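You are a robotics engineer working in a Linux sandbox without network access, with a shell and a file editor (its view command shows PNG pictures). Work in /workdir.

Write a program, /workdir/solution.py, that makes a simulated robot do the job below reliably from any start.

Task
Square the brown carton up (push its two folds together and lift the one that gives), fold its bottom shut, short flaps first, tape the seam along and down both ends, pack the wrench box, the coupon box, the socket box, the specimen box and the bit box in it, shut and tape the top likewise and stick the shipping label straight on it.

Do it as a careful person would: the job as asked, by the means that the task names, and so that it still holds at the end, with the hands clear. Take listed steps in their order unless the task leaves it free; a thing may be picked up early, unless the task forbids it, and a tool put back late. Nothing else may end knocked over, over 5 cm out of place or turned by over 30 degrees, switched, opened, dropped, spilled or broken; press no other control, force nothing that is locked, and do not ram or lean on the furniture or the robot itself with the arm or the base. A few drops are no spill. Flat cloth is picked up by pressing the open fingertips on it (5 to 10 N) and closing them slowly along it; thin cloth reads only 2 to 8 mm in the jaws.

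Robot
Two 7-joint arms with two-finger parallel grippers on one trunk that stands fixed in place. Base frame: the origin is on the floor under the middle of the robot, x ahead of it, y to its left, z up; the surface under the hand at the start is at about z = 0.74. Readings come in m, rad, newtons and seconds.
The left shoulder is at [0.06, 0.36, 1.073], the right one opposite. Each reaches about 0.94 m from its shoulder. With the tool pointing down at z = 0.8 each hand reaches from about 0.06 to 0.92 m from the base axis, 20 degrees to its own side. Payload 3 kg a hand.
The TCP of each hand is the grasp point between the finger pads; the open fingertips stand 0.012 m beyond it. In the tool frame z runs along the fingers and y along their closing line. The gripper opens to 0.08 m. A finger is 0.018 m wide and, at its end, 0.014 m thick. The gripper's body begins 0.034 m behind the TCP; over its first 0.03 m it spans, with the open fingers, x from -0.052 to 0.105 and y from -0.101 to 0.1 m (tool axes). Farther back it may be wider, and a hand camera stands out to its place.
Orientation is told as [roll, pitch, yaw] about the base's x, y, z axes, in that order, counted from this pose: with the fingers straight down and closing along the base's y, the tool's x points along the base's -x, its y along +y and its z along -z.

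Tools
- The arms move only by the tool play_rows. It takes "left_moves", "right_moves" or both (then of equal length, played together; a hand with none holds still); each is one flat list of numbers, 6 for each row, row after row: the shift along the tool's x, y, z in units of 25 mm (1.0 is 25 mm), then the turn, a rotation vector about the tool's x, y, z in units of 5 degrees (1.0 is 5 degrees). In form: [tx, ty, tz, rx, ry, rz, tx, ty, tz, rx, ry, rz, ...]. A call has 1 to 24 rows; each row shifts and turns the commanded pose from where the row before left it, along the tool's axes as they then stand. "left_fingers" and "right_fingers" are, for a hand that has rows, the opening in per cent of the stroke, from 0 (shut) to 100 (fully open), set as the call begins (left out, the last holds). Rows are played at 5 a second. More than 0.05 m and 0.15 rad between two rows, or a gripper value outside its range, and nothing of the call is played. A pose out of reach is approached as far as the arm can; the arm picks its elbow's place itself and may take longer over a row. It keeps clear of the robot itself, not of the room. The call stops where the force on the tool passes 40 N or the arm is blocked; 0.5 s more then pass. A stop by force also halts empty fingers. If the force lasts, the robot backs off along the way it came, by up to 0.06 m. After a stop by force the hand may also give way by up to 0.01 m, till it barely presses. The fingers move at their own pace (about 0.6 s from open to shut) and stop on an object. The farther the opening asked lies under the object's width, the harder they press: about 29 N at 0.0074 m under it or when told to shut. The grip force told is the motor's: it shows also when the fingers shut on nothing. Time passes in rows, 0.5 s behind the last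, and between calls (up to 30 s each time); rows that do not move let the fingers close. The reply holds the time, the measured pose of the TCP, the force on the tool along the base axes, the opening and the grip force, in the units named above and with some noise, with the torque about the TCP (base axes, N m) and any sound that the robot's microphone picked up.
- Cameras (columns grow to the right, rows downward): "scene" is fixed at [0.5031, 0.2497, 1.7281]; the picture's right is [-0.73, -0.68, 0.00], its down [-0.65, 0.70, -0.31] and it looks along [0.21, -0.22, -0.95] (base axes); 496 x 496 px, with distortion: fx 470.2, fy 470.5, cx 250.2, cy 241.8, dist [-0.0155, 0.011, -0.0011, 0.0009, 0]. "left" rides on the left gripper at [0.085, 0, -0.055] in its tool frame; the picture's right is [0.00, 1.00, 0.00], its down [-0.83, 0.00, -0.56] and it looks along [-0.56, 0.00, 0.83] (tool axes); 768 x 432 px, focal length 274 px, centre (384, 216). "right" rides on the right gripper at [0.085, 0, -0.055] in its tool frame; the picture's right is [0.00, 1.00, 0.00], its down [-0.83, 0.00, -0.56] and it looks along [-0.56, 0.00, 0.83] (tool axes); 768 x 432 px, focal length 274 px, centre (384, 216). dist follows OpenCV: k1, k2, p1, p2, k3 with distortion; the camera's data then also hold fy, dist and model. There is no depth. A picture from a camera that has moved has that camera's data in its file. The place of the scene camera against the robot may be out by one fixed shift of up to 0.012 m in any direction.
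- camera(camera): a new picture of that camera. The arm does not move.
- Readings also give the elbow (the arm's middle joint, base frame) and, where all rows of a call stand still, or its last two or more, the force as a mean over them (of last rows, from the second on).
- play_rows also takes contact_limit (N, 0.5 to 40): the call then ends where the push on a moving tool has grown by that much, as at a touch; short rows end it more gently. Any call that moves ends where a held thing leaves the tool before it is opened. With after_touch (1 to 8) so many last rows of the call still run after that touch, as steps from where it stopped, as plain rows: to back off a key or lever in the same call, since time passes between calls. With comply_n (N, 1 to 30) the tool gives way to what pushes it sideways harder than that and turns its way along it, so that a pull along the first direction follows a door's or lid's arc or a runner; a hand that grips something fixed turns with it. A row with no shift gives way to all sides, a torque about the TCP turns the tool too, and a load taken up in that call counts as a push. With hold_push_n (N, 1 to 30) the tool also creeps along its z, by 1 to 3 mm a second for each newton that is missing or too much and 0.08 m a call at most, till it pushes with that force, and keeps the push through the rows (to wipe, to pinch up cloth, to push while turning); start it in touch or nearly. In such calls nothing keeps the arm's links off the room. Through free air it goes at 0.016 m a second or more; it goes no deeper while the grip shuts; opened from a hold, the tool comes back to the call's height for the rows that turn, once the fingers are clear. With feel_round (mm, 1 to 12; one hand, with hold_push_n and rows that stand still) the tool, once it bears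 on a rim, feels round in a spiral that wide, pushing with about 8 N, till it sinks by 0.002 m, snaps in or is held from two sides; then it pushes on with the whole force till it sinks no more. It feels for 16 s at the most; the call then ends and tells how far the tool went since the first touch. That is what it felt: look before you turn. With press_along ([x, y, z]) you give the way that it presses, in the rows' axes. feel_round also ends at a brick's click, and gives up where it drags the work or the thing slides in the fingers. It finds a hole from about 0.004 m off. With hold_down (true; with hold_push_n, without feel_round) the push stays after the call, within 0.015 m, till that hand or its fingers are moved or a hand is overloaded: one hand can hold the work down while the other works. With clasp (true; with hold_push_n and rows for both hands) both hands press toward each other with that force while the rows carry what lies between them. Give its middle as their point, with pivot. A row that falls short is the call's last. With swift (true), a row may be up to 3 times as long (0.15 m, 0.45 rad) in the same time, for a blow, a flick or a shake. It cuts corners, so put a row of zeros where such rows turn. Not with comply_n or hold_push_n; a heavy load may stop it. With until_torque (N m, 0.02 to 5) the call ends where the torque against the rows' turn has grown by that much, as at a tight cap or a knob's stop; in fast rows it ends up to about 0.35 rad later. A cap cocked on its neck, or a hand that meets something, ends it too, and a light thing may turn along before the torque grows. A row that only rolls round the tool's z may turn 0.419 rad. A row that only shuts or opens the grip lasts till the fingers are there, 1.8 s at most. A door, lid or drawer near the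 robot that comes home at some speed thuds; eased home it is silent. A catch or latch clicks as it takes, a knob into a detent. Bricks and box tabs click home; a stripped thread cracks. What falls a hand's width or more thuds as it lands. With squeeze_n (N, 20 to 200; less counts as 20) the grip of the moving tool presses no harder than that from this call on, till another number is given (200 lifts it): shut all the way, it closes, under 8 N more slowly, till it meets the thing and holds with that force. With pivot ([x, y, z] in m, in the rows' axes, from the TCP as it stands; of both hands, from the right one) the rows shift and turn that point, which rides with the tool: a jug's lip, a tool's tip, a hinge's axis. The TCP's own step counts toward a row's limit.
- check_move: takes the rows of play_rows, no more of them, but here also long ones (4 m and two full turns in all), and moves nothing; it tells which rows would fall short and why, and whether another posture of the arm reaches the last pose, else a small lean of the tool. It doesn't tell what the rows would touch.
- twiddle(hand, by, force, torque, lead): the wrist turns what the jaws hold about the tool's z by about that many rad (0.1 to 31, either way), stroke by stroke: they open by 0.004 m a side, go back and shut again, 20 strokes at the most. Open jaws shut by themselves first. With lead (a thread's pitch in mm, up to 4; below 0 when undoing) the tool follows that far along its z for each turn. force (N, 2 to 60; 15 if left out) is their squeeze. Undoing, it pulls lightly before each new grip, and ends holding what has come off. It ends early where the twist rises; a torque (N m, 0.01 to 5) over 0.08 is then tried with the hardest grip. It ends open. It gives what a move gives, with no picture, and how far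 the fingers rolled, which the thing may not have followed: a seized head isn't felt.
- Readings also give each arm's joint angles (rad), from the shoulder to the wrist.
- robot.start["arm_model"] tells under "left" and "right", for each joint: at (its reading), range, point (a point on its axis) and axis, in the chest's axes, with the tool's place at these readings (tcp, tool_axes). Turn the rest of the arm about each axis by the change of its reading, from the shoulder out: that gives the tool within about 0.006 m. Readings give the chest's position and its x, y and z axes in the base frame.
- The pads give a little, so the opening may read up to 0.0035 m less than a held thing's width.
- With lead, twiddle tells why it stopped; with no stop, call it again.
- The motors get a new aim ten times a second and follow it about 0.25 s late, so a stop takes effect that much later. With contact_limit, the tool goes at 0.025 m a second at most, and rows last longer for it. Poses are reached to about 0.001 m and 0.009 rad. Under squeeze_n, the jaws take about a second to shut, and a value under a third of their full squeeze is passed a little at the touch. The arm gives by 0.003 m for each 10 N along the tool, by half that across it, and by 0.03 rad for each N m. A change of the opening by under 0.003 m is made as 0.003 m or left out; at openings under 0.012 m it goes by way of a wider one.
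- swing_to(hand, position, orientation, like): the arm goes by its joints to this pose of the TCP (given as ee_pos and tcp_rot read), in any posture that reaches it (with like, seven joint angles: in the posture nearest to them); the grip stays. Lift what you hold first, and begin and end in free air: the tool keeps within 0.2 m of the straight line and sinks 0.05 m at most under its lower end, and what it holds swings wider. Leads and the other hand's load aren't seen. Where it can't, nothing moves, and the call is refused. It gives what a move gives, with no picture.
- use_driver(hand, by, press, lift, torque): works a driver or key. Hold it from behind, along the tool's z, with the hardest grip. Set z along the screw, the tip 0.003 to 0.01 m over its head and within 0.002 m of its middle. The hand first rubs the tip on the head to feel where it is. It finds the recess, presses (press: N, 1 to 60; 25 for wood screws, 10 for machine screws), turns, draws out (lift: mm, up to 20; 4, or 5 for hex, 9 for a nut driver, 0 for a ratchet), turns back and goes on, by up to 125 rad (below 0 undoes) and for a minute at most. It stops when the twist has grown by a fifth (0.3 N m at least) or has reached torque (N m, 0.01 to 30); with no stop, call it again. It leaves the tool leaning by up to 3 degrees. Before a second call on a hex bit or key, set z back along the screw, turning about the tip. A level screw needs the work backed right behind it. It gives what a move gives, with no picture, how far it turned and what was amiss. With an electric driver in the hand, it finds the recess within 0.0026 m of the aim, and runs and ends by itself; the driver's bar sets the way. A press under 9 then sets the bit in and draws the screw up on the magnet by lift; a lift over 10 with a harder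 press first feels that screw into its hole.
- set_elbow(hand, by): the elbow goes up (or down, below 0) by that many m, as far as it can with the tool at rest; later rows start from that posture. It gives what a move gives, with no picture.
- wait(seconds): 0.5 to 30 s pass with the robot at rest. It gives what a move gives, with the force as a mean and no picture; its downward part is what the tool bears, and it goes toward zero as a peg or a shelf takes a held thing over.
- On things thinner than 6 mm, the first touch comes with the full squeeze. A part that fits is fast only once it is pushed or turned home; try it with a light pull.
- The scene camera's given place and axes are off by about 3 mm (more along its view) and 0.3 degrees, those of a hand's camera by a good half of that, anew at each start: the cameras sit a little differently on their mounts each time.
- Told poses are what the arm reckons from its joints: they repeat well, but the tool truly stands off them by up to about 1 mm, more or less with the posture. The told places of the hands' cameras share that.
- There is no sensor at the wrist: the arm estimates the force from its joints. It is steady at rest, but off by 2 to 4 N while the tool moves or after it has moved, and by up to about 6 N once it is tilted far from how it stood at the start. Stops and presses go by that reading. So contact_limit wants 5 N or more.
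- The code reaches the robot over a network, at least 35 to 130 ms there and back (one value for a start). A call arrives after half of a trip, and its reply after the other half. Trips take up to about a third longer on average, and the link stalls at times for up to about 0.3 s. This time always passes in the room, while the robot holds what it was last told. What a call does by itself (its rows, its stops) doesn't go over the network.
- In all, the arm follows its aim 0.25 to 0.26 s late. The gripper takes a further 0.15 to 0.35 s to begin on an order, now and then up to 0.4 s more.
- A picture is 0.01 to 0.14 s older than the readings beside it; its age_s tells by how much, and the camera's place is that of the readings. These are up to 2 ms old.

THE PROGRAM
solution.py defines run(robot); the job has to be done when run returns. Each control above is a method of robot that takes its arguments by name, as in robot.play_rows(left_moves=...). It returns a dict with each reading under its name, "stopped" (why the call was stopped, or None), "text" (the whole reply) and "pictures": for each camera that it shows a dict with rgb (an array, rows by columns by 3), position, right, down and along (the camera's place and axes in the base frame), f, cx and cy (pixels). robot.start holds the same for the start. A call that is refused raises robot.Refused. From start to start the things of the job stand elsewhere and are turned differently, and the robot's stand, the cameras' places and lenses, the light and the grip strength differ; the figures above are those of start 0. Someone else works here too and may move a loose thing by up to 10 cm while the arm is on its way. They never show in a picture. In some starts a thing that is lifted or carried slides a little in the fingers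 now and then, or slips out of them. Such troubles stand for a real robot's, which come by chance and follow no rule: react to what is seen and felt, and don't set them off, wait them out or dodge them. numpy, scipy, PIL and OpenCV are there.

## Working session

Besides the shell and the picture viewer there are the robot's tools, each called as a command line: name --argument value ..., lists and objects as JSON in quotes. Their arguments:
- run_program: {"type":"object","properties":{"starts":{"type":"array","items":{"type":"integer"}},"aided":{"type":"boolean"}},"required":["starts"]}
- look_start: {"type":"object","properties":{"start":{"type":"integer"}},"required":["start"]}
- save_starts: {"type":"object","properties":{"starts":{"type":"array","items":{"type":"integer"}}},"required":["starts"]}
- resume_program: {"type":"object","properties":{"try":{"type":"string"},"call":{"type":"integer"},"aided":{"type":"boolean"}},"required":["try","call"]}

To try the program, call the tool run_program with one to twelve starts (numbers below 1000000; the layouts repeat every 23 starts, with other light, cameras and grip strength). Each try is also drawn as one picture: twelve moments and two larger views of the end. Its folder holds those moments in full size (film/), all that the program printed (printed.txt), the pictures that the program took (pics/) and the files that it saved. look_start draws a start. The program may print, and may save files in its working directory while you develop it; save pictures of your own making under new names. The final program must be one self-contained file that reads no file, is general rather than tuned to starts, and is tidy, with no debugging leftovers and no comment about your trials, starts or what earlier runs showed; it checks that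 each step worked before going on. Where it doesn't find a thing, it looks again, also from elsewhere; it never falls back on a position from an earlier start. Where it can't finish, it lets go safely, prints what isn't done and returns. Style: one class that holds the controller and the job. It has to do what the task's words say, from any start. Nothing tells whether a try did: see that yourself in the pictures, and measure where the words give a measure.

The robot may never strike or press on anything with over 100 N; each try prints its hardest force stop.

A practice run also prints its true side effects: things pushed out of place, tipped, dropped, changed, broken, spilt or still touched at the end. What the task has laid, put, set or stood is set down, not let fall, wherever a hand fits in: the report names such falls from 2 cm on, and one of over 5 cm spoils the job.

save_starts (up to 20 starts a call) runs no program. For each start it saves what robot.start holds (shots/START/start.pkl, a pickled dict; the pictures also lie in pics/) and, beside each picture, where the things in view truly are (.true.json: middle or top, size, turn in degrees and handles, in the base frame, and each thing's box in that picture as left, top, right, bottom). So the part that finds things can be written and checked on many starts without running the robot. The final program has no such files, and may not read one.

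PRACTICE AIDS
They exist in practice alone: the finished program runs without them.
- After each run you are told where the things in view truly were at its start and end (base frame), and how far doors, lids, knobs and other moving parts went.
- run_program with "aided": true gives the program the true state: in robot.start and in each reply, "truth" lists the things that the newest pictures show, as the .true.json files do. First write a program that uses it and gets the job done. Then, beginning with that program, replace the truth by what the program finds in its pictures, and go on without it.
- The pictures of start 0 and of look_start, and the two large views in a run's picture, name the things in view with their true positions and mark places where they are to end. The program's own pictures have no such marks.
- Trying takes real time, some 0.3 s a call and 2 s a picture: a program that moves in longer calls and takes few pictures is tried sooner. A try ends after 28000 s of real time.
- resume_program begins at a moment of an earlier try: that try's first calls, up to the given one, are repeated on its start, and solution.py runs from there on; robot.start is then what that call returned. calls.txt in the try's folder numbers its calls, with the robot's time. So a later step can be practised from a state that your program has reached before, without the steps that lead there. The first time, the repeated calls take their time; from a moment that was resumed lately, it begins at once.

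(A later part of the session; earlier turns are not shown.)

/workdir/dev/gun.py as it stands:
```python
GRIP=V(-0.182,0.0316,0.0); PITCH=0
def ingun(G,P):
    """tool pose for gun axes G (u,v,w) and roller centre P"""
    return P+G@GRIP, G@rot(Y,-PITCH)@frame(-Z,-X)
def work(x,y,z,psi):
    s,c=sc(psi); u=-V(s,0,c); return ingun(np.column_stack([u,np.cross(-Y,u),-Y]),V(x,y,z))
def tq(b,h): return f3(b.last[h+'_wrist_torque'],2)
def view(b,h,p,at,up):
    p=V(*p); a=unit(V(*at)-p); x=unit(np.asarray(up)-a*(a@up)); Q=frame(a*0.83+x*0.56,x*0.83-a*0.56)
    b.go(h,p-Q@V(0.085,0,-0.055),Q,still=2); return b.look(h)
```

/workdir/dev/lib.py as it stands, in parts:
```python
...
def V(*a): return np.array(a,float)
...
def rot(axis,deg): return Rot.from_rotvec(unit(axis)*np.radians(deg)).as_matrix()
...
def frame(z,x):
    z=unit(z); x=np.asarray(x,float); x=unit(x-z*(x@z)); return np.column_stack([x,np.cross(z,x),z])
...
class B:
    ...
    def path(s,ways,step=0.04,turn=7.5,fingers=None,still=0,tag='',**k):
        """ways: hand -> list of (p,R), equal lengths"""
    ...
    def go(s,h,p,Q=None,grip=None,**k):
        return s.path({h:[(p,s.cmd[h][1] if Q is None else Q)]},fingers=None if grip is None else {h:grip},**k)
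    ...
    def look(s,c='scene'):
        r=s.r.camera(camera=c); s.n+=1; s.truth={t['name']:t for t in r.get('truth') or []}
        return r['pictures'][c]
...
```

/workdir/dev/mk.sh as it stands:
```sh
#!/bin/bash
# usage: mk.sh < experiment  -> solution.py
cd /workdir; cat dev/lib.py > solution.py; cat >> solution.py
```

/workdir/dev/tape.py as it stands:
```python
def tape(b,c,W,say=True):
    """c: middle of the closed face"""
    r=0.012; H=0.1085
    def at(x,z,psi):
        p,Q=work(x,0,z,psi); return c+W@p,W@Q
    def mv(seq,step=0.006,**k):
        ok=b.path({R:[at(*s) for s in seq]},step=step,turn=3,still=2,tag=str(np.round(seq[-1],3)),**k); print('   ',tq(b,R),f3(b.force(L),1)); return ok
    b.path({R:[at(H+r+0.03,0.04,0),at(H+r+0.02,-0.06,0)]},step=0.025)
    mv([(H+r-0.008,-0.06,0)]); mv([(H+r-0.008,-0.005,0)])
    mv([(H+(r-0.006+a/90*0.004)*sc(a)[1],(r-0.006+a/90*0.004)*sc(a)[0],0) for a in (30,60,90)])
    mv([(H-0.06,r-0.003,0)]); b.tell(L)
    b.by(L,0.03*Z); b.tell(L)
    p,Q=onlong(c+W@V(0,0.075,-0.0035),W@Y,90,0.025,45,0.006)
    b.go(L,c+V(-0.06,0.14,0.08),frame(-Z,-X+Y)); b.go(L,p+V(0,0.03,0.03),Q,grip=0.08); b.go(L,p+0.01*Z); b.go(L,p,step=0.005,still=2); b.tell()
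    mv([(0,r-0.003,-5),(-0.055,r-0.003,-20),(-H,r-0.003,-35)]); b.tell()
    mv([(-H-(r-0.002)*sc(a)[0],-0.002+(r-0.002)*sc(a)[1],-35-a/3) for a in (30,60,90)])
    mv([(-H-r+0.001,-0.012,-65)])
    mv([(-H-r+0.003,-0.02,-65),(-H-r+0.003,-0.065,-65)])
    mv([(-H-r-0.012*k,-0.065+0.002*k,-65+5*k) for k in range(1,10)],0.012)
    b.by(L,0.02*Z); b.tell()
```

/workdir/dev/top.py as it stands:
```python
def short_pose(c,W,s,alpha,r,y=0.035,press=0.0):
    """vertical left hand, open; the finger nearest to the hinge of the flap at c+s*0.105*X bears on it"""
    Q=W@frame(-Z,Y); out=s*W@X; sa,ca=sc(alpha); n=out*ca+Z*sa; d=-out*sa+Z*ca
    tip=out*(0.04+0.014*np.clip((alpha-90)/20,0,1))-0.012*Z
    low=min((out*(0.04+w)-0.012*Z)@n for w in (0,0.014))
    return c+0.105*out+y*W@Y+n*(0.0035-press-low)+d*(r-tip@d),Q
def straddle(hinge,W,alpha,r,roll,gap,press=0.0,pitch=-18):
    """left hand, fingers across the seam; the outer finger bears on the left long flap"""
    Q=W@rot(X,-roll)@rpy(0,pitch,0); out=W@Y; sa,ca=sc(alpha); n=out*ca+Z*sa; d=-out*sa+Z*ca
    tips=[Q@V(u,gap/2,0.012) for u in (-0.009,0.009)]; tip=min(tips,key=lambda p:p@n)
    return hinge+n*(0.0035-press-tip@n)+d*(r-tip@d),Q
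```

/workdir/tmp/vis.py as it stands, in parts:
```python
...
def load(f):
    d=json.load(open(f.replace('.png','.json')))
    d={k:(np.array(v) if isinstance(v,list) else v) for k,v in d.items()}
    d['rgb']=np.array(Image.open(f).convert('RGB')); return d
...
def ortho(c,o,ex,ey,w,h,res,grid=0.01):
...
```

resume_program --try "036_start9" --call 323 --aided true

```text
start 9: the program crashed; ended at 686 s after 8 calls; force stops 0; side effects: sp carton back top is still touched; sp carton front top is still touched; sp gun is still touched; picture: runs/037_start9/film.png
truly, at the start (base frame, m): brown carton middle [0.72, -0.01, 0.742], turned -90.0 degrees; wrench box middle [0.755, 0.295, 0.751], turned 1.0 degrees; brown carton inside top [0.678, -0.01, 0.818], turned -90.0 degrees; coupon box middle [0.71, 0.195, 0.752], turned -92.0 degrees; socket box middle [0.625, 0.195, 0.756], turned -87.0 degrees; specimen box middle [0.79, 0.195, 0.755], turned -86.0 degrees; bit box middle [0.87, 0.195, 0.754], turned -93.0 degrees; shipping label middle [0.893, -0.345, 0.815], turned -90.0 degrees; brown carton back bottom flap middle [0.634, -0.16, 0.751], turned to 0.0 degrees (shut 90.0, open 0.0); brown carton back wall middle [0.72, -0.16, 0.751], turned to 178.0 degrees (shut 90.0, open 0.0); brown carton left bottom flap middle [0.638, 0.02, 0.748], turned to 0.0 degrees (shut 90.0, open 0.0); brown carton front bottom flap middle [0.634, -0.01, 0.742], turned to 0.0 degrees (shut 90.0, open 0.0); brown carton left wall middle [0.72, 0.02, 0.748], turned to 2.0 degrees (shut 90.0, open 0.0); brown carton back top flap middle [0.806, -0.16, 0.751], turned to 0.0 degrees (shut 90.0, open 0.0)
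truly, at the end (base frame, m): brown carton middle [0.68, 0.017, 0.79], turned 1.0 degrees; wrench box middle [0.681, -0.087, 0.758], turned 0.0 degrees; coupon box middle [0.648, -0.086, 0.781], turned 180.0 degrees; bit box middle [0.733, -0.043, 0.793], turned 90.0 degrees; shipping label middle [0.893, -0.345, 0.815], turned -90.0 degrees; brown carton left top flap middle [0.614, -0.061, 0.834], turned to 89.7 degrees (shut 90.0, open 0.0); red tape gun middle [0.79, -0.415, 1.009], turned -15.0 degrees; brown carton left wall middle [0.576, -0.062, 0.79], turned to 89.4 degrees (shut 90.0, open 0.0); brown carton back top flap middle [0.684, -0.098, 0.838], turned to 89.5 degrees (shut 90.0, open 0.0); brown carton front top flap middle [0.681, -0.021, 0.838], turned to 89.8 degrees (shut 90.0, open 0.0); brown carton left bottom flap middle [0.614, -0.061, 0.745], turned to 89.7 degrees (shut 90.0, open 0.0); brown carton back wall middle [0.685, -0.136, 0.79], turned to 90.6 degrees (shut 90.0, open 0.0); brown carton right top flap middle [0.751, -0.058, 0.834], turned to 89.7 degrees (shut 90.0, open 0.0); brown carton right wall middle [0.789, -0.057, 0.79], turned to 89.4 degrees (shut 90.0, open 0.0); label feeder middle [0.926, -0.345, 0.777], turned -90.0 degrees
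truly, parts that move: brown carton back bottom flap turns from 90 (shut) to 0 (open) degrees: 0 at the start, 0 to 90 on the way, 90 at the end; brown carton back wall turns from 90 (shut) to 0 (open) degrees: 178 at the start, 90.5 to 178 on the way, 90.6 at the end; brown carton left bottom flap turns from 90 (shut) to 0 (open) degrees: 0 at the start, 0 to 89.7 on the way, 89.7 at the end; brown carton front bottom flap turns from 90 (shut) to 0 (open) degrees: 0 at the start, 0 to 90 on the way, 90 at the end; brown carton left wall turns from 90 (shut) to 0 (open) degrees: 2 at the start, 2 to 89.5 on the way, 89.4 at the end; brown carton back top flap turns from 90 (shut) to 0 (open) degrees: 0 at the start, -112.6 to 89.5 on the way, 89.5 at the end; brown carton front top flap turns from 90 (shut) to 0 (open) degrees: -85.1 at the start, -102.6 to 89.9 on the way, 89.8 at the end; brown carton left top flap turns from 90 (shut) to 0 (open) degrees: 0 at the start, 0 to 119.3 on the way, 89.7 at the end
1  l e[0.0 0.2 1.2] 0.0d F[-0.4 -0.8 9.1] g59.0
2  r e[-0.1 -0.3 -0.4] 0.2d F[-0.5 -0.4 1.8] g60.5
3  r e[0.1 -0.5 1.3] 0.2d F[2.4 1.3 2.0] g60.5
4  r e[0.3 -0.3 -0.3] 0.2d F[-0.1 -0.5 2.6] g60.5
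5  r e[0.0 -0.2 0.0] 0.2d F[-3.2 1.8 3.5] g22.0
6  r e[0.0 -0.0 -0.5] 0.4d F[0.2 0.0 -2.2] g22.0
7  r e[-0.1 0.4 -1.1] 0.3d F[-2.2 1.6 -4.5] g22.0
8  r e[-63.9 -119.4 -55.8] 74.2d F[1.2 3.0 -4.4] g22.0 right hand out of reach, approached as far as the arm can: row 8 (row 8: the arm is stretched; short by 0.014 m and 0.105 rad)
Traceback (most recent call last):
  File "solution.py", line 162, in run
    b.by(R,0.02*Z,step=0.01); b.by(R,0.2*Z); b.go(R,*work(0.78,-0.3,0.9,0)); b.tell()
                                             ~~~~^^^^^^^^^^^^^^^^^^^^^^^^^^
  File "solution.py", line 51, in go
    return s.path({h:[(p,s.cmd[h][1] if Q is None else Q)]},fingers=None if grip is None else {h:grip},**k)
           ~~~~~~^^^^^^^^^^^^^^^^^^^^^^^^^^^^^^^^^^^^^^^^^^^^^^^^^^^^^^^^^^^^^^^^^^^^^^^^^^^^^^^^^^^^^^^^^^
  File "solution.py", line 45, in path
    s.sync(*ways); raise RuntimeError('reach')
                   ^^^^^^^^^^^^^^^^^^^^^^^^^^^
RuntimeError: reach
```

```bash
cd /workdir; head -36 runs/037_start9/printed.txt | cut -c1-200; python3 dev/sheet.py last 4 0.55 -8:; tail -1 runs/037_start9/calls.txt
```

```text
1  l e[0.0 0.2 1.2] 0.0d F[-0.4 -0.8 9.1] g59.0
2  r e[-0.1 -0.3 -0.4] 0.2d F[-0.5 -0.4 1.8] g60.5
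3  r e[0.1 -0.5 1.3] 0.2d F[2.4 1.3 2.0] g60.5
4  r e[0.3 -0.3 -0.3] 0.2d F[-0.1 -0.5 2.6] g60.5
5  r e[0.0 -0.2 0.0] 0.2d F[-3.2 1.8 3.5] g22.0
6  r e[0.0 -0.0 -0.5] 0.4d F[0.2 0.0 -2.2] g22.0
7  r e[-0.1 0.4 -1.1] 0.3d F[-2.2 1.6 -4.5] g22.0
8  r e[-63.9 -119.4 -55.8] 74.2d F[1.2 3.0 -4.4] g22.0 right hand out of reach, approached as far as the arm can: row 8 (row 8: the arm is stretched; short by 0.014 m and 0.105 rad)
Traceback (most recent call last):
  File "solution.py", line 162, in run
    b.by(R,0.02*Z,step=0.01); b.by(R,0.2*Z); b.go(R,*work(0.78,-0.3,0.9,0)); b.tell()
                                             ~~~~^^^^^^^^^^^^^^^^^^^^^^^^^^
  File "solution.py", line 51, in go
    return s.path({h:[(p,s.cmd[h][1] if Q is None else Q)]},fingers=None if grip is None else {h:grip},**k)
           ~~~~~~^^^^^^^^^^^^^^^^^^^^^^^^^^^^^^^^^^^^^^^^^^^^^^^^^^^^^^^^^^^^^^^^^^^^^^^^^^^^^^^^^^^^^^^^^^
  File "solution.py", line 45, in path
    s.sync(*ways); raise RuntimeError('reach')
                   ^^^^^^^^^^^^^^^^^^^^^^^^^^^
RuntimeError: reach
331 685.7 s play_rowsTraceback (most recent call last):
  File "/workdir/dev/sheet.py", line 22, in <module>
    W=Image.new('RGB',(max(sum(i.width for i in r) for r in rows),sum(max(i.height for i in r) for r in rows)))
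                       ~~~^^^^^^^^^^^^^^^^^^^^^^^^^^^^^^^^^^^^^^^
ValueError: max() iterable argument is empty
```

View /workdir/tmp/m.png

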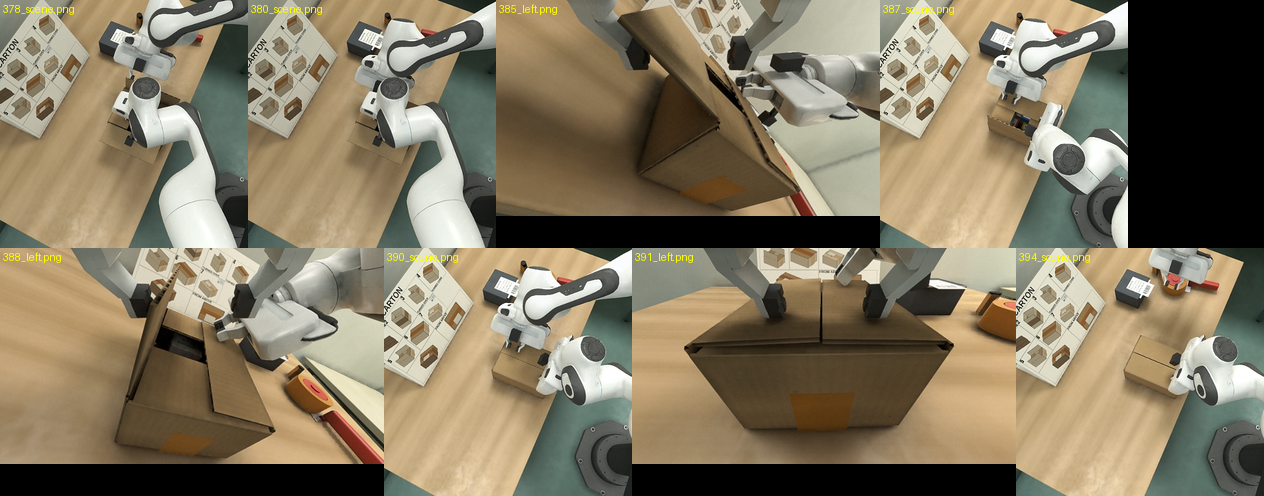

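```bash
cd /workdir; sed -i 's/b.go(R,\*work(0.78,-0.3,0.9,0)); b.tell()/b.go(R,*work(0.66,-0.3,0.9,0)); b.go(R,*work(0.76,-0.2,0.89,0)); b.tell()/; s/at(H+r+0.03,0.04,0),at(H+r+0.02,-0.06,0)/at(H+r+0.012,0.04,0),at(H+r+0.012,-0.06,0)/' solution.py; sed -i 's/at(H+r+0.03,0.04,0),at(H+r+0.02,-0.06,0)/at(H+r+0.012,0.04,0),at(H+r+0.012,-0.06,0)/' dev/tape.py
```

```text
(no output)
```

resume_program --try "036_start9" --call 323 --aided true

```text
start 9: the program ran to its end; ended at 778 s after 44 calls; force stops 0; side effects: none; picture: runs/038_start9/film.png
truly, at the start (base frame, m): brown carton middle [0.72, -0.01, 0.742], turned -90.0 degrees; wrench box middle [0.755, 0.295, 0.751], turned 1.0 degrees; brown carton inside top [0.678, -0.01, 0.818], turned -90.0 degrees; coupon box middle [0.71, 0.195, 0.752], turned -92.0 degrees; socket box middle [0.625, 0.195, 0.756], turned -87.0 degrees; specimen box middle [0.79, 0.195, 0.755], turned -86.0 degrees; bit box middle [0.87, 0.195, 0.754], turned -93.0 degrees; shipping label middle [0.893, -0.345, 0.815], turned -90.0 degrees; brown carton back bottom flap middle [0.634, -0.16, 0.751], turned to 0.0 degrees (shut 90.0, open 0.0); brown carton back wall middle [0.72, -0.16, 0.751], turned to 178.0 degrees (shut 90.0, open 0.0); brown carton left bottom flap middle [0.638, 0.02, 0.748], turned to 0.0 degrees (shut 90.0, open 0.0); brown carton front bottom flap middle [0.634, -0.01, 0.742], turned to 0.0 degrees (shut 90.0, open 0.0); brown carton left wall middle [0.72, 0.02, 0.748], turned to 2.0 degrees (shut 90.0, open 0.0); brown carton back top flap middle [0.806, -0.16, 0.751], turned to 0.0 degrees (shut 90.0, open 0.0)
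truly, at the end (base frame, m): brown carton middle [0.68, 0.017, 0.79], turned 1.0 degrees; shipping label middle [0.893, -0.345, 0.815], turned -90.0 degrees; red tape gun middle [0.745, -0.475, 0.769], turned 10.0 degrees; brown carton front top flap middle [0.681, -0.021, 0.838], turned to 90.2 degrees (shut 90.0, open 0.0); brown carton left top flap middle [0.614, -0.061, 0.834], turned to 89.9 degrees (shut 90.0, open 0.0); label feeder middle [0.926, -0.345, 0.777], turned -90.0 degrees; brown carton left wall middle [0.576, -0.062, 0.79], turned to 89.5 degrees (shut 90.0, open 0.0); brown carton right top flap middle [0.751, -0.058, 0.834], turned to 89.9 degrees (shut 90.0, open 0.0); brown carton back top flap middle [0.684, -0.098, 0.838], turned to 90.1 degrees (shut 90.0, open 0.0); brown carton right wall middle [0.789, -0.058, 0.79], turned to 89.5 degrees (shut 90.0, open 0.0); brown carton back wall middle [0.685, -0.136, 0.79], turned to 90.5 degrees (shut 90.0, open 0.0)
truly, parts that move: brown carton back bottom flap turns from 90 (shut) to 0 (open) degrees: 0 at the start, 0 to 0 on the way, 0 at the end; brown carton back wall turns from 90 (shut) to 0 (open) degrees: 178 at the start, 90.5 to 178 on the way, 90.5 at the end; brown carton left bottom flap turns from 90 (shut) to 0 (open) degrees: 0 at the start, 0 to 0 on the way, 0 at the end; brown carton front bottom flap turns from 90 (shut) to 0 (open) degrees: 0 at the start, 0 to 0 on the way, 0 at the end; brown carton left wall turns from 90 (shut) to 0 (open) degrees: 2 at the start, 2 to 89.5 on the way, 89.5 at the end; brown carton back top flap turns from 90 (shut) to 0 (open) degrees: 0 at the start, 0 to 90.2 on the way, 90.1 at the end; brown carton left top flap turns from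 90 (shut) to 0 (open) degrees: 89.5 at the start, 89.5 to 89.9 on the way, 89.9 at the end; brown carton front top flap turns from 90 (shut) to 0 (open) degrees: 85.7 at the start, 85.7 to 90.2 on the way, 90.2 at the end
[0.108 0.01  0.   ] r e[-0.7 0.3 1.2] 0.7d F[4.3 5.0 -1.7] g22.0 heard: rip
    [0.53 -0.46 -0.27] [0.3 -1.0 8.2]
15 [0.048 0.009 0.   ] r e[-1.8 1.0 3.2] 0.4d F[2.0 2.0 3.9] g22.0 heard: rip, rip
    [0.42 0.15 -0.22] [0.8 -1.3 7.7]
16 TRUE  back t:90 back wall:91 front t:90 left t:90 left wall:89 right t:90 right wall:89 carton [0.68, 0.017, 0.79] y1.0 t90
17  l e[0.1 1.8 -4.2] 0.3d F[0.3 1.1 -0.7] g59.8
18 TRUE  back t:90 back wall:91 front t:90 left t:90 left wall:89 right t:90 right wall:89 carton [0.68, 0.017, 0.79] y1.0 t90
19  l e[-0.8 2.3 -3.6] 0.2d F[0.9 -1.7 -0.9] g59.8
20  l e[-0.2 2.0 -3.3] 0.4d F[0.2 1.0 -1.6] g79.6
21  l e[-0.3 2.5 -4.9] 0.6d F[-1.1 2.1 -1.2] g79.6
22  l e[0.3 2.4 3.2] 0.5d F[-4.8 2.8 14.4] g79.6
23 TRUE  back t:90 back wall:91 front t:90 left t:90 left wall:89 right t:90 right wall:89 carton [0.68, 0.017, 0.79] y1.0 t90
24 [-1.08e-01  9.00e-03 -3.50e+01] r e[-1.2 -0.3 4.1] 0.9d F[3.0 2.7 6.0] g22.0 heard: rip, rip, rip, rip
25 [-1.08e-01  9.00e-03 -3.50e+01] r e[-2.1 -0.4 -0.9] 0.5d F[2.6 4.7 -5.2] g22.0 heard: rip, rip, rip
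    [0.43 0.13 -0.14] [-4.5 2.6 14.6]
26 TRUE  back t:90 back wall:91 front t:90 left t:90 left wall:89 right t:90 right wall:89 carton [0.68, 0.017, 0.79] y1.0 t90
27 [-1.18e-01 -2.00e-03 -6.50e+01] r e[-1.8 -0.8 -0.7] 0.7d F[0.2 4.4 -3.3] g22.0 heard: rip
    [0.32 0.33 0.06] [-4.0 2.2 14.4]
28 [-1.2e-01 -1.2e-02 -6.5e+01] r e[-1.5 -0.8 -0.4] 0.5d F[2.7 4.5 -3.7] g22.0
    [0.27 0.21 0.11] [-4.1 2.3 14.5]
29 [ -0.118  -0.065 -65.   ] r e[-2.4 -1.0 -0.5] 0.8d F[-2.5 3.2 -4.1] g22.0 heard: rip, snap, rip
    [0.30 0.48 -0.11] [-3.8 2.2 14.3]
30 [ -0.228  -0.047 -20.   ] r e[-1.7 -0.8 -0.6] 0.3d F[3.8 4.0 -1.8] g22.0 heard: snap
    [0.05 0.06 0.07] [-3.8 2.2 14.4]
31  l e[0.6 3.2 -4.8] 0.7d F[0.1 0.6 -3.1] g79.6
32 TRUE  back t:90 back wall:90 front t:90 left t:90 left wall:90 right t:90 right wall:90 carton [0.68, 0.017, 0.79] y1.0 t90
33  l e[-0.2 1.5 -3.8] 0.6d F[0.1 0.5 -2.7] g79.6
34  r e[-0.1 -0.5 -0.7] 0.3d F[2.5 4.5 -4.9] g22.0
35  r e[-0.2 -0.4 -0.4] 0.4d F[0.4 0.1 -3.5] g22.0
36  r e[0.0 -0.0 -0.1] 0.3d F[0.2 2.0 -1.9] g22.0
37  r e[0.0 -0.2 0.8] 0.1d F[-1.4 0.7 1.6] g22.0
38  r e[0.0 -0.1 0.9] 0.2d F[-1.3 1.7 0.0] g59.8
39  r e[-0.3 -0.5 0.5] 0.2d F[-1.9 1.9 0.9] g59.8
40  l e[0.1 1.5 -4.0] 0.4d F[0.8 1.3 -0.6] g79.6
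42  l e[-0.5 1.6 -3.2] 0.5d F[0.4 -0.5 -1.0] g79.6
44 TRUE  back t:90 back wall:90 front t:90 left t:90 left wall:90 right t:90 right wall:90 carton [0.68, 0.017, 0.79] y1.0 t90
```

```bash
cd /workdir; sed -n 8,36p runs/038_start9/printed.txt | cut -c1-200; python3 dev/sheet.py last 4 0.55 -8:; tail -1 runs/038_start9/calls.txt
```

```text
8  r e[0.1 -0.4 0.3] 0.3d F[3.9 2.4 -4.4] g22.0
9  r e[-0.2 -0.1 0.1] 0.3d F[1.8 2.3 -3.7] g22.0
10 TRUE  back t:90 back wall:91 front t:90 left t:90 left wall:89 right t:90 right wall:89 carton [0.68, 0.017, 0.79] y1.0 t90
11  r e[-0.7 0.1 -0.4] 0.1d F[2.1 4.9 -5.0] g22.0
12 [ 0.112 -0.06   0.   ] r e[0.4 -0.9 0.6] 1.9d F[7.1 3.2 -2.8] g22.3 heard: rip
    [0.48 -1.15 -0.21] [0.0 -0.6 8.5]
13 [ 0.112 -0.005  0.   ] r e[0.7 -0.2 0.4] 1.7d F[5.7 3.6 -5.6] g22.3 heard: rip, snap, rip, rip
    [0.51 -1.03 -0.27] [-0.1 -0.7 8.5]
14 [0.108 0.01  0.   ] r e[-0.7 0.3 1.2] 0.7d F[4.3 5.0 -1.7] g22.0 heard: rip
    [0.53 -0.46 -0.27] [0.3 -1.0 8.2]
15 [0.048 0.009 0.   ] r e[-1.8 1.0 3.2] 0.4d F[2.0 2.0 3.9] g22.0 heard: rip, rip
    [0.42 0.15 -0.22] [0.8 -1.3 7.7]
16 TRUE  back t:90 back wall:91 front t:90 left t:90 left wall:89 right t:90 right wall:89 carton [0.68, 0.017, 0.79] y1.0 t90
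17  l e[0.1 1.8 -4.2] 0.3d F[0.3 1.1 -0.7] g59.8
18 TRUE  back t:90 back wall:91 front t:90 left t:90 left wall:89 right t:90 right wall:89 carton [0.68, 0.017, 0.79] y1.0 t90
19  l e[-0.8 2.3 -3.6] 0.2d F[0.9 -1.7 -0.9] g59.8
20  l e[-0.2 2.0 -3.3] 0.4d F[0.2 1.0 -1.6] g79.6
21  l e[-0.3 2.5 -4.9] 0.6d F[-1.1 2.1 -1.2] g79.6
22  l e[0.3 2.4 3.2] 0.5d F[-4.8 2.8 14.4] g79.6
23 TRUE  back t:90 back wall:91 front t:90 left t:90 left wall:89 right t:90 right wall:89 carton [0.68, 0.017, 0.79] y1.0 t90
24 [-1.08e-01  9.00e-03 -3.50e+01] r e[-1.2 -0.3 4.1] 0.9d F[3.0 2.7 6.0] g22.0 heard: rip, rip, rip, rip
25 [-1.08e-01  9.00e-03 -3.50e+01] r e[-2.1 -0.4 -0.9] 0.5d F[2.6 4.7 -5.2] g22.0 heard: rip, rip, rip
    [0.43 0.13 -0.14] [-4.5 2.6 14.6]
26 TRUE  back t:90 back wall:91 front t:90 left t:90 left wall:89 right t:90 right wall:89 carton [0.68, 0.017, 0.79] y1.0 t90
27 [-1.18e-01 -2.00e-03 -6.50e+01] r e[-1.8 -0.8 -0.7] 0.7d F[0.2 4.4 -3.3] g22.0 heard: rip
    [0.32 0.33 0.06] [-4.0 2.2 14.4]
28 [-1.2e-01 -1.2e-02 -6.5e+01] r e[-1.5 -0.8 -0.4] 0.5d F[2.7 4.5 -3.7] g22.0
    [0.27 0.21 0.11] [-4.1 2.3 14.5]
29 [ -0.118  -0.065 -65.   ] r e[-2.4 -1.0 -0.5] 0.8d F[-2.5 3.2 -4.1] g22.0 heard: rip, snap, rip
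/workdir/runs/038_start9 8 (1388, 544)
367 778.1 s camera
```

View /workdir/tmp/m.png

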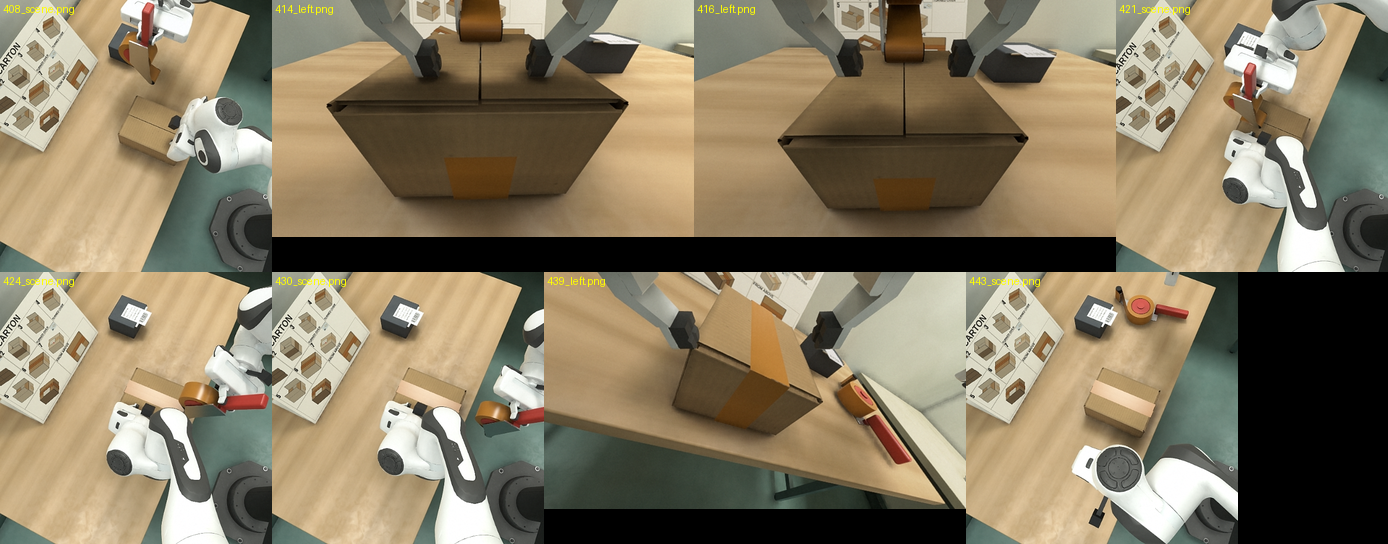

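```bash
cd /workdir; (cat dev/flip.py dev/fold.py dev/gun.py dev/top.py dev/tape.py; cat <<'E'
def run(robot):
    b=B(robot)
    b.go(L,V(0.68,0.02,0.98),frame(-Z,X)); b.go(L,V(0.81,-0.03,0.89),frame(-Z,X)@rot(Y,10)); b.look(L)
    b.go(L,V(0.68,0.1,0.98),frame(-Z,X)); b.go(L,V(0.55,0.05,0.98),frame(-Z,Y)); b.go(L,V(0.5,-0.06,0.93),frame(-Z,-X));b.go(L,V(0.53,-0.06,0.82),frame(-Z,-X)@rot(Y,20)); b.look(L)
    b.go(L,V(0.5,0.05,0.98),frame(-Z,-X)); b.go(L,V(0.6,0.2,1.0),frame(-Z,Y))
    b.go(R,V(0.7,-0.345,0.95),frame(-Z,-X));  b.go(R,V(0.82,-0.345,0.87),frame(-Z,-X)@rot(Y,10)); b.look(R)
    b.go(R,V(0.75,-0.345,0.95),frame(-Z,-X)); b.go(R,V(0.75,-0.3,0.95),frame(-Z,-Y)); b.go(R,V(0.83,-0.35,0.85),frame(-Z,-Y)); b.look(R)
    b.go(R,V(0.7,-0.3,0.97),frame(-Z,-Y))
    print(b.truth.get('label feeder'),b.truth.get('shipping label'))
E
) | dev/mk.sh
```

```text
(no output)
```

resume_program --try "038_start9" --call 367 --aided true

```text
start 9: the program crashed; ended at 783 s after 2 calls; force stops 0; side effects: none; picture: runs/039_start9/film.png
truly, at the start (base frame, m): brown carton middle [0.72, -0.01, 0.742], turned -90.0 degrees; wrench box middle [0.755, 0.295, 0.751], turned 1.0 degrees; brown carton inside top [0.678, -0.01, 0.818], turned -90.0 degrees; coupon box middle [0.71, 0.195, 0.752], turned -92.0 degrees; socket box middle [0.625, 0.195, 0.756], turned -87.0 degrees; specimen box middle [0.79, 0.195, 0.755], turned -86.0 degrees; bit box middle [0.87, 0.195, 0.754], turned -93.0 degrees; shipping label middle [0.893, -0.345, 0.815], turned -90.0 degrees; brown carton back bottom flap middle [0.634, -0.16, 0.751], turned to 0.0 degrees (shut 90.0, open 0.0); brown carton back wall middle [0.72, -0.16, 0.751], turned to 178.0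 degrees (shut 90.0, open 0.0); brown carton left bottom flap middle [0.638, 0.02, 0.748], turned to 0.0 degrees (shut 90.0, open 0.0); brown carton front bottom flap middle [0.634, -0.01, 0.742], turned to 0.0 degrees (shut 90.0, open 0.0); brown carton left wall middle [0.72, 0.02, 0.748], turned to 2.0 degrees (shut 90.0, open 0.0); brown carton back top flap middle [0.806, -0.16, 0.751], turned to 0.0 degrees (shut 90.0, open 0.0)
truly, at the end (base frame, m): brown carton middle [0.68, 0.017, 0.79], turned 1.0 degrees; shipping label middle [0.893, -0.345, 0.815], turned -90.0 degrees; brown carton right top flap middle [0.751, -0.058, 0.834], turned to 89.9 degrees (shut 90.0, open 0.0); brown carton right wall middle [0.789, -0.058, 0.79], turned to 89.5 degrees (shut 90.0, open 0.0); brown carton front top flap middle [0.681, -0.021, 0.838], turned to 90.2 degrees (shut 90.0, open 0.0); brown carton back top flap middle [0.684, -0.098, 0.838], turned to 90.1 degrees (shut 90.0, open 0.0); brown carton back wall middle [0.685, -0.136, 0.79], turned to 90.5 degrees (shut 90.0, open 0.0); brown carton left top flap middle [0.614, -0.061, 0.834], turned to 89.9 degrees (shut 90.0, open 0.0); red tape gun middle [0.745, -0.475, 0.769], turned 10.0 degrees; brown carton left wall middle [0.576, -0.062, 0.79], turned to 89.5 degrees (shut 90.0, open 0.0); leaflet middle [1.114, -0.04, 0.873], turned -90.0 degrees; label feeder middle [0.926, -0.345, 0.777], turned -90.0 degrees
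truly, parts that move: brown carton back bottom flap turns from 90 (shut) to 0 (open) degrees: 0 at the start, 0 to 0 on the way, 0 at the end; brown carton back wall turns from 90 (shut) to 0 (open) degrees: 178 at the start, 90.5 to 178 on the way, 90.5 at the end; brown carton left bottom flap turns from 90 (shut) to 0 (open) degrees: 0 at the start, 0 to 0 on the way, 0 at the end; brown carton front bottom flap turns from 90 (shut) to 0 (open) degrees: 0 at the start, 0 to 0 on the way, 0 at the end; brown carton left wall turns from 90 (shut) to 0 (open) degrees: 2 at the start, 2 to 89.5 on the way, 89.5 at the end; brown carton back top flap turns from 90 (shut) to 0 (open) degrees: 0 at the start, 0 to 90.2 on the way, 90.1 at the end; brown carton left top flap turns from 90 (shut) to 0 (open) degrees: 89.5 at the start, 89.5 to 89.9 on the way, 89.9 at the end; brown carton front top flap turns from 90 (shut) to 0 (open) degrees: 85.7 at the start, 85.7 to 90.2 on the way, 90.2 at the end
1  l e[-0.5 0.5 0.4] 0.4d F[-0.1 2.0 -0.2] g79.6
2  l e[-8.1 3.6 6.8] 0.4d F[-0.6 1.6 -0.8] g79.6 left hand out of reach, approached as far as the arm can: row 5 (row 5: the arm is stretched; short by 0.01 m and 0.017 rad)
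Traceback (most recent call last):
  File "solution.py", line 159, in run
    b.go(L,V(0.68,0.02,0.98),frame(-Z,X)); b.go(L,V(0.81,-0.03,0.89),frame(-Z,X)@rot(Y,10)); b.look(L)
                                           ~~~~^^^^^^^^^^^^^^^^^^^^^^^^^^^^^^^^^^^^^^^^^^^^
  File "solution.py", line 51, in go
    return s.path({h:[(p,s.cmd[h][1] if Q is None else Q)]},fingers=None if grip is None else {h:grip},**k)
           ~~~~~~^^^^^^^^^^^^^^^^^^^^^^^^^^^^^^^^^^^^^^^^^^^^^^^^^^^^^^^^^^^^^^^^^^^^^^^^^^^^^^^^^^^^^^^^^^
  File "solution.py", line 45, in path
    s.sync(*ways); raise RuntimeError('reach')
                   ^^^^^^^^^^^^^^^^^^^^^^^^^^^
RuntimeError: reach
```

```bash
cd /workdir; python3 dev/sheet.py last 2 1 -4:; grep -h -o "heard.*" runs/023_start9/printed.txt runs/026_start9/printed.txt runs/027_start9/printed.txt | tr '\n' ';'
```

```text
/workdir/runs/039_start9 1 (496, 496)
heard: rip;heard: rip;heard: rip;heard: rip;heard: rip;heard: rip;heard: snap;heard: rip;heard: rip;heard: rip;heard: snap;
```

View /workdir/tmp/m.png

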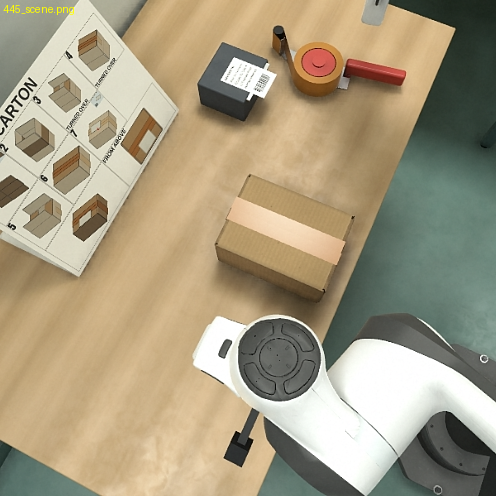

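```bash
cd /workdir; (cat dev/flip.py dev/fold.py dev/gun.py dev/top.py dev/tape.py; cat <<'E'
def run(robot):
    b=B(robot)
    b.go(L,V(0.5,-0.06,0.97),frame(-Z,-X));b.go(L,V(0.53,-0.06,0.82),frame(-Z,-X)@rot(Y,20)); b.look(L)
    b.go(L,V(0.5,0.05,0.98),frame(-Z,-X)); b.go(L,V(0.6,0.2,1.0),frame(-Z,Y))
    b.go(R,V(0.7,-0.345,0.95),frame(-Z,-X));  b.go(R,V(0.82,-0.345,0.87),frame(-Z,-X)@rot(Y,10)); b.look(R)
    b.go(R,V(0.75,-0.345,0.95),frame(-Z,-X)); b.go(R,V(0.75,-0.3,0.95),frame(-Z,-Y)); b.go(R,V(0.83,-0.35,0.85),frame(-Z,-Y)); b.look(R)
    print(b.truth.get('label feeder'),b.truth.get('shipping label'))
    b.go(R,V(0.72,-0.25,0.95),frame(-Z,-Y)); b.go(R,V(0.72,-0.15,0.95),frame(-Z,X)); b.go(R,V(0.81,-0.10,0.87),frame(V(0,0.6,-0.8),X)); b.look(R)
E
) | dev/mk.sh
```

```text
(no output)
```

resume_program --try "038_start9" --call 367 --aided true

```text
start 9: the program ran to its end; ended at 804 s after 16 calls; force stops 0; side effects: none; picture: runs/040_start9/film.png
truly, at the start (base frame, m): brown carton middle [0.72, -0.01, 0.742], turned -90.0 degrees; wrench box middle [0.755, 0.295, 0.751], turned 1.0 degrees; brown carton inside top [0.678, -0.01, 0.818], turned -90.0 degrees; coupon box middle [0.71, 0.195, 0.752], turned -92.0 degrees; socket box middle [0.625, 0.195, 0.756], turned -87.0 degrees; specimen box middle [0.79, 0.195, 0.755], turned -86.0 degrees; bit box middle [0.87, 0.195, 0.754], turned -93.0 degrees; shipping label middle [0.893, -0.345, 0.815], turned -90.0 degrees; brown carton back bottom flap middle [0.634, -0.16, 0.751], turned to 0.0 degrees (shut 90.0, open 0.0); brown carton back wall middle [0.72, -0.16, 0.751], turned to 178.0 degrees (shut 90.0, open 0.0); brown carton left bottom flap middle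 [0.638, 0.02, 0.748], turned to 0.0 degrees (shut 90.0, open 0.0); brown carton front bottom flap middle [0.634, -0.01, 0.742], turned to 0.0 degrees (shut 90.0, open 0.0); brown carton left wall middle [0.72, 0.02, 0.748], turned to 2.0 degrees (shut 90.0, open 0.0); brown carton back top flap middle [0.806, -0.16, 0.751], turned to 0.0 degrees (shut 90.0, open 0.0)
truly, at the end (base frame, m): brown carton middle [0.68, 0.017, 0.79], turned 1.0 degrees; shipping label middle [0.893, -0.345, 0.815], turned -90.0 degrees; brown carton right top flap middle [0.751, -0.058, 0.834], turned to 89.9 degrees (shut 90.0, open 0.0); brown carton right wall middle [0.789, -0.058, 0.79], turned to 89.5 degrees (shut 90.0, open 0.0); brown carton back top flap middle [0.684, -0.098, 0.838], turned to 90.1 degrees (shut 90.0, open 0.0); brown carton back wall middle [0.685, -0.136, 0.79], turned to 90.5 degrees (shut 90.0, open 0.0); brown carton front top flap middle [0.681, -0.021, 0.838], turned to 90.2 degrees (shut 90.0, open 0.0); brown carton left top flap middle [0.614, -0.061, 0.834], turned to 89.9 degrees (shut 90.0, open 0.0); brown carton left wall middle [0.576, -0.062, 0.79], turned to 89.5 degrees (shut 90.0, open 0.0); label feeder middle [0.926, -0.345, 0.777], turned -90.0 degrees; leaflet middle [1.114, -0.04, 0.873], turned -90.0 degrees; red tape gun middle [0.745, -0.475, 0.769], turned 10.0 degrees
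truly, parts that move: brown carton back bottom flap turns from 90 (shut) to 0 (open) degrees: 0 at the start, 0 to 0 on the way, 0 at the end; brown carton back wall turns from 90 (shut) to 0 (open) degrees: 178 at the start, 90.5 to 178 on the way, 90.5 at the end; brown carton left bottom flap turns from 90 (shut) to 0 (open) degrees: 0 at the start, 0 to 0 on the way, 0 at the end; brown carton front bottom flap turns from 90 (shut) to 0 (open) degrees: 0 at the start, 0 to 90 on the way, 90 at the end; brown carton left wall turns from 90 (shut) to 0 (open) degrees: 2 at the start, 2 to 89.5 on the way, 89.5 at the end; brown carton back top flap turns from 90 (shut) to 0 (open) degrees: 0 at the start, 0 to 90.1 on the way, 90.1 at the end; brown carton front top flap turns from 90 (shut) to 0 (open) degrees: 90.2 at the start, 90.2 to 90.2 on the way, 90.2 at the end; brown carton left top flap turns from 90 (shut) to 0 (open) degrees: 89.9 at the start, 89.9 to 89.9 on the way, 89.9 at the end
1  l e[0.3 -0.0 -1.8] 0.6d F[-0.2 0.6 -0.3] g79.6
2  l e[0.6 0.3 -1.4] 0.4d F[-0.9 1.1 0.2] g79.6
4  l e[0.5 -0.2 -1.2] 0.2d F[-0.8 0.2 -0.8] g79.6
5  l e[0.7 -1.0 0.2] 0.2d F[-1.0 -1.2 0.0] g79.6
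6  r e[-0.1 -0.1 0.6] 0.4d F[0.5 -0.1 1.9] g59.8
7  r e[0.0 -0.1 0.3] 0.2d F[1.0 1.7 2.4] g59.8
9  r e[-0.5 0.4 0.1] 0.2d F[-0.2 0.8 2.8] g59.8
10  r e[0.5 0.4 0.4] 0.2d F[1.1 1.4 1.5] g59.8
11  r e[-0.4 0.3 0.2] 0.3d F[-0.9 0.0 1.7] g59.8
{'name': 'label feeder', 'centre': [0.926, -0.345, 0.777], 'size': [0.12, 0.118, 0.075], 'yaw': -90.0, 'tilt': 0, 'foot_top_z': [0.74, 0.815]} {'name': 'shipping label', 'centre': [0.893, -0.345, 0.815], 'size': [0.064, 0.1, 0.0], 'yaw': -90.0, 'tilt': 0, 'foot_top_z': [0.814, 0.816]}
13  r e[0.3 0.1 0.8] 0.3d F[-0.6 -0.2 1.3] g59.8
14  r e[0.1 -0.7 -0.0] 0.5d F[-0.6 0.9 1.8] g59.8
15  r e[-0.2 0.6 0.5] 0.3d F[1.7 1.5 0.0] g59.8
```

```bash
cd /workdir; python3 dev/sheet.py last 2 1 -4:
```

```text
/workdir/runs/040_start9 5 (1536, 864)
```

View /workdir/tmp/m.png

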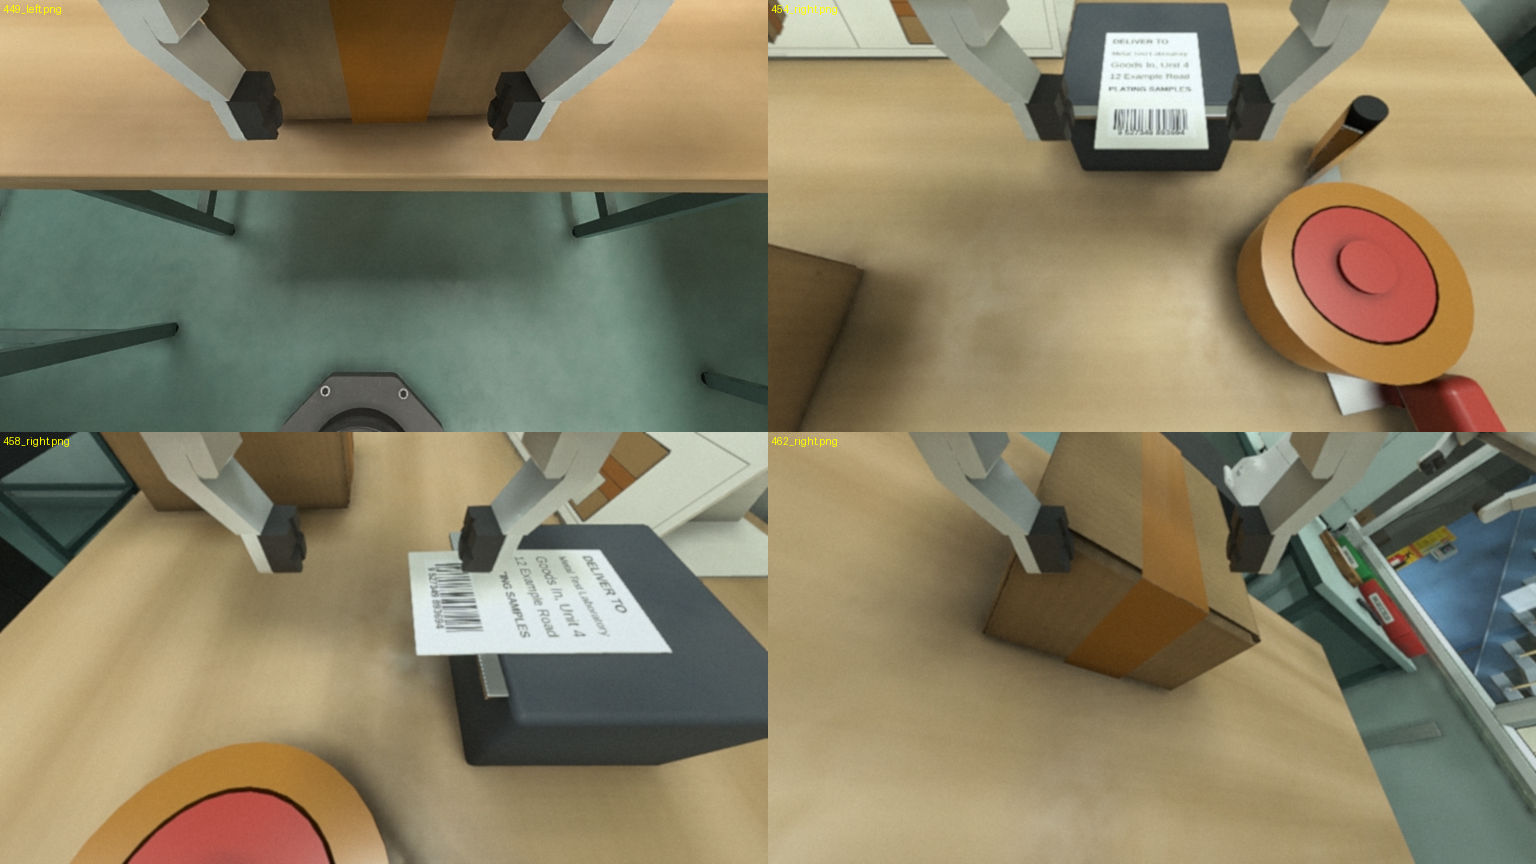

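```bash
cd /workdir; cat > tmp/t2.py <<'E'
import sys; sys.path.insert(0,'tmp')
from vis import *
c=load('runs/038_start9/pics/416_left.png')
a=np.radians(1); ex=np.array([np.cos(a),np.sin(a),0]); ey=np.array([-np.sin(a),np.cos(a),0]); C=np.array([0.6825,-0.0597,0.74])
o=C-0.1085*ex+0.09*ey+np.array([0,0,0.11])
A=ortho(c,o,-ey,(0,0,-1),0.18,0.12,0.0003)
c=load('runs/040_start9/pics/462_right.png')
o=C+0.1085*ex-0.09*ey+np.array([0,0,0.11])
B=ortho(c,o,ey,(0,0,-1),0.18,0.12,0.0003)
c=load('runs/038_start9/pics/439_left.png')
o=C-0.1085*ex+0.09*ey+np.array([0,0,0.11])
D=ortho(c,o,-ey,(0,0,-1),0.18,0.12,0.0003)
im=np.hstack([A,B,D]).astype(float); Image.fromarray(np.clip(im*1.8,0,255).astype('uint8')).save('tmp/m.png')
E
python3 tmp/t2.py; grep -n "heard" runs/027_start9/printed.txt runs/026_start9/printed.txt runs/024_start9/printed.txt runs/023_start9/printed.txt | cut -c1-140
```

```text
runs/027_start9/printed.txt:6:4 -0.010 -0.002 -65.0 r e[-0.1 2.0 -0.2] 1.2d F[0.7 3.7 -1.7] g22.0 heard: rip
runs/027_start9/printed.txt:10:6 -0.009 -0.020 -65 r e[-1.5 2.4 -0.3] 0.8d F[-0.9 4.6 -4.5] g22.0 heard: rip
runs/027_start9/printed.txt:12:7 -0.009 -0.040 -65 r e[-1.5 2.5 0.0] 0.8d F[-2.6 2.3 -1.5] g22.0 heard: rip
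runs/027_start9/printed.txt:29:16 -0.096 -0.065 -30 r e[-0.1 2.3 0.4] 0.4d F[1.7 1.3 -4.3] g22.0 heard: snap
runs/026_start9/printed.txt:14:8 -0.017 -0.065 -65 r e[-0.0 1.9 0.8] 0.5d F[2.9 1.4 -2.6] g22.7 heard: rip
runs/026_start9/printed.txt:16:9 -0.022 -0.110 -60 r e[0.4 2.2 0.8] 0.6d F[2.2 3.4 -5.5] g22.7 heard: snap
runs/024_start9/printed.txt:7:7  r e[0.4 1.9 3.3] 0.5d F[3.3 3.9 7.9] g22.0 heard: rip, rip, rip
runs/024_start9/printed.txt:9:8  r e[0.8 1.7 3.0] 0.7d F[3.5 2.1 5.6] g22.0 heard: rip, rip, rip
runs/024_start9/printed.txt:12:10  r e[0.1 1.7 0.3] 1.2d F[1.5 2.0 -1.9] g22.0 heard: rip, rip, rip
runs/024_start9/printed.txt:19:14  r e[-0.5 2.0 0.1] 1.0d F[-0.9 2.6 -3.6] g22.0 heard: rip
runs/023_start9/printed.txt:14:9  r e[2.5 -0.9 -0.3] 1.5d F[7.8 4.1 -4.9] g22.0 heard: rip
runs/023_start9/printed.txt:16:10  r e[2.2 -0.6 -0.4] 1.4d F[8.7 3.0 -4.8] g22.0 heard: rip
runs/023_start9/printed.txt:18:11  r e[2.1 -0.6 -0.1] 1.5d F[8.8 1.9 -3.1] g22.0 heard: rip
runs/023_start9/printed.txt:29:17  r e[1.6 -0.0 1.9] 0.7d F[5.0 3.6 1.9] g22.0 heard: rip
runs/023_start9/printed.txt:31:18  r e[0.9 1.0 1.8] 0.7d F[3.6 4.3 6.1] g22.0 heard: rip
```

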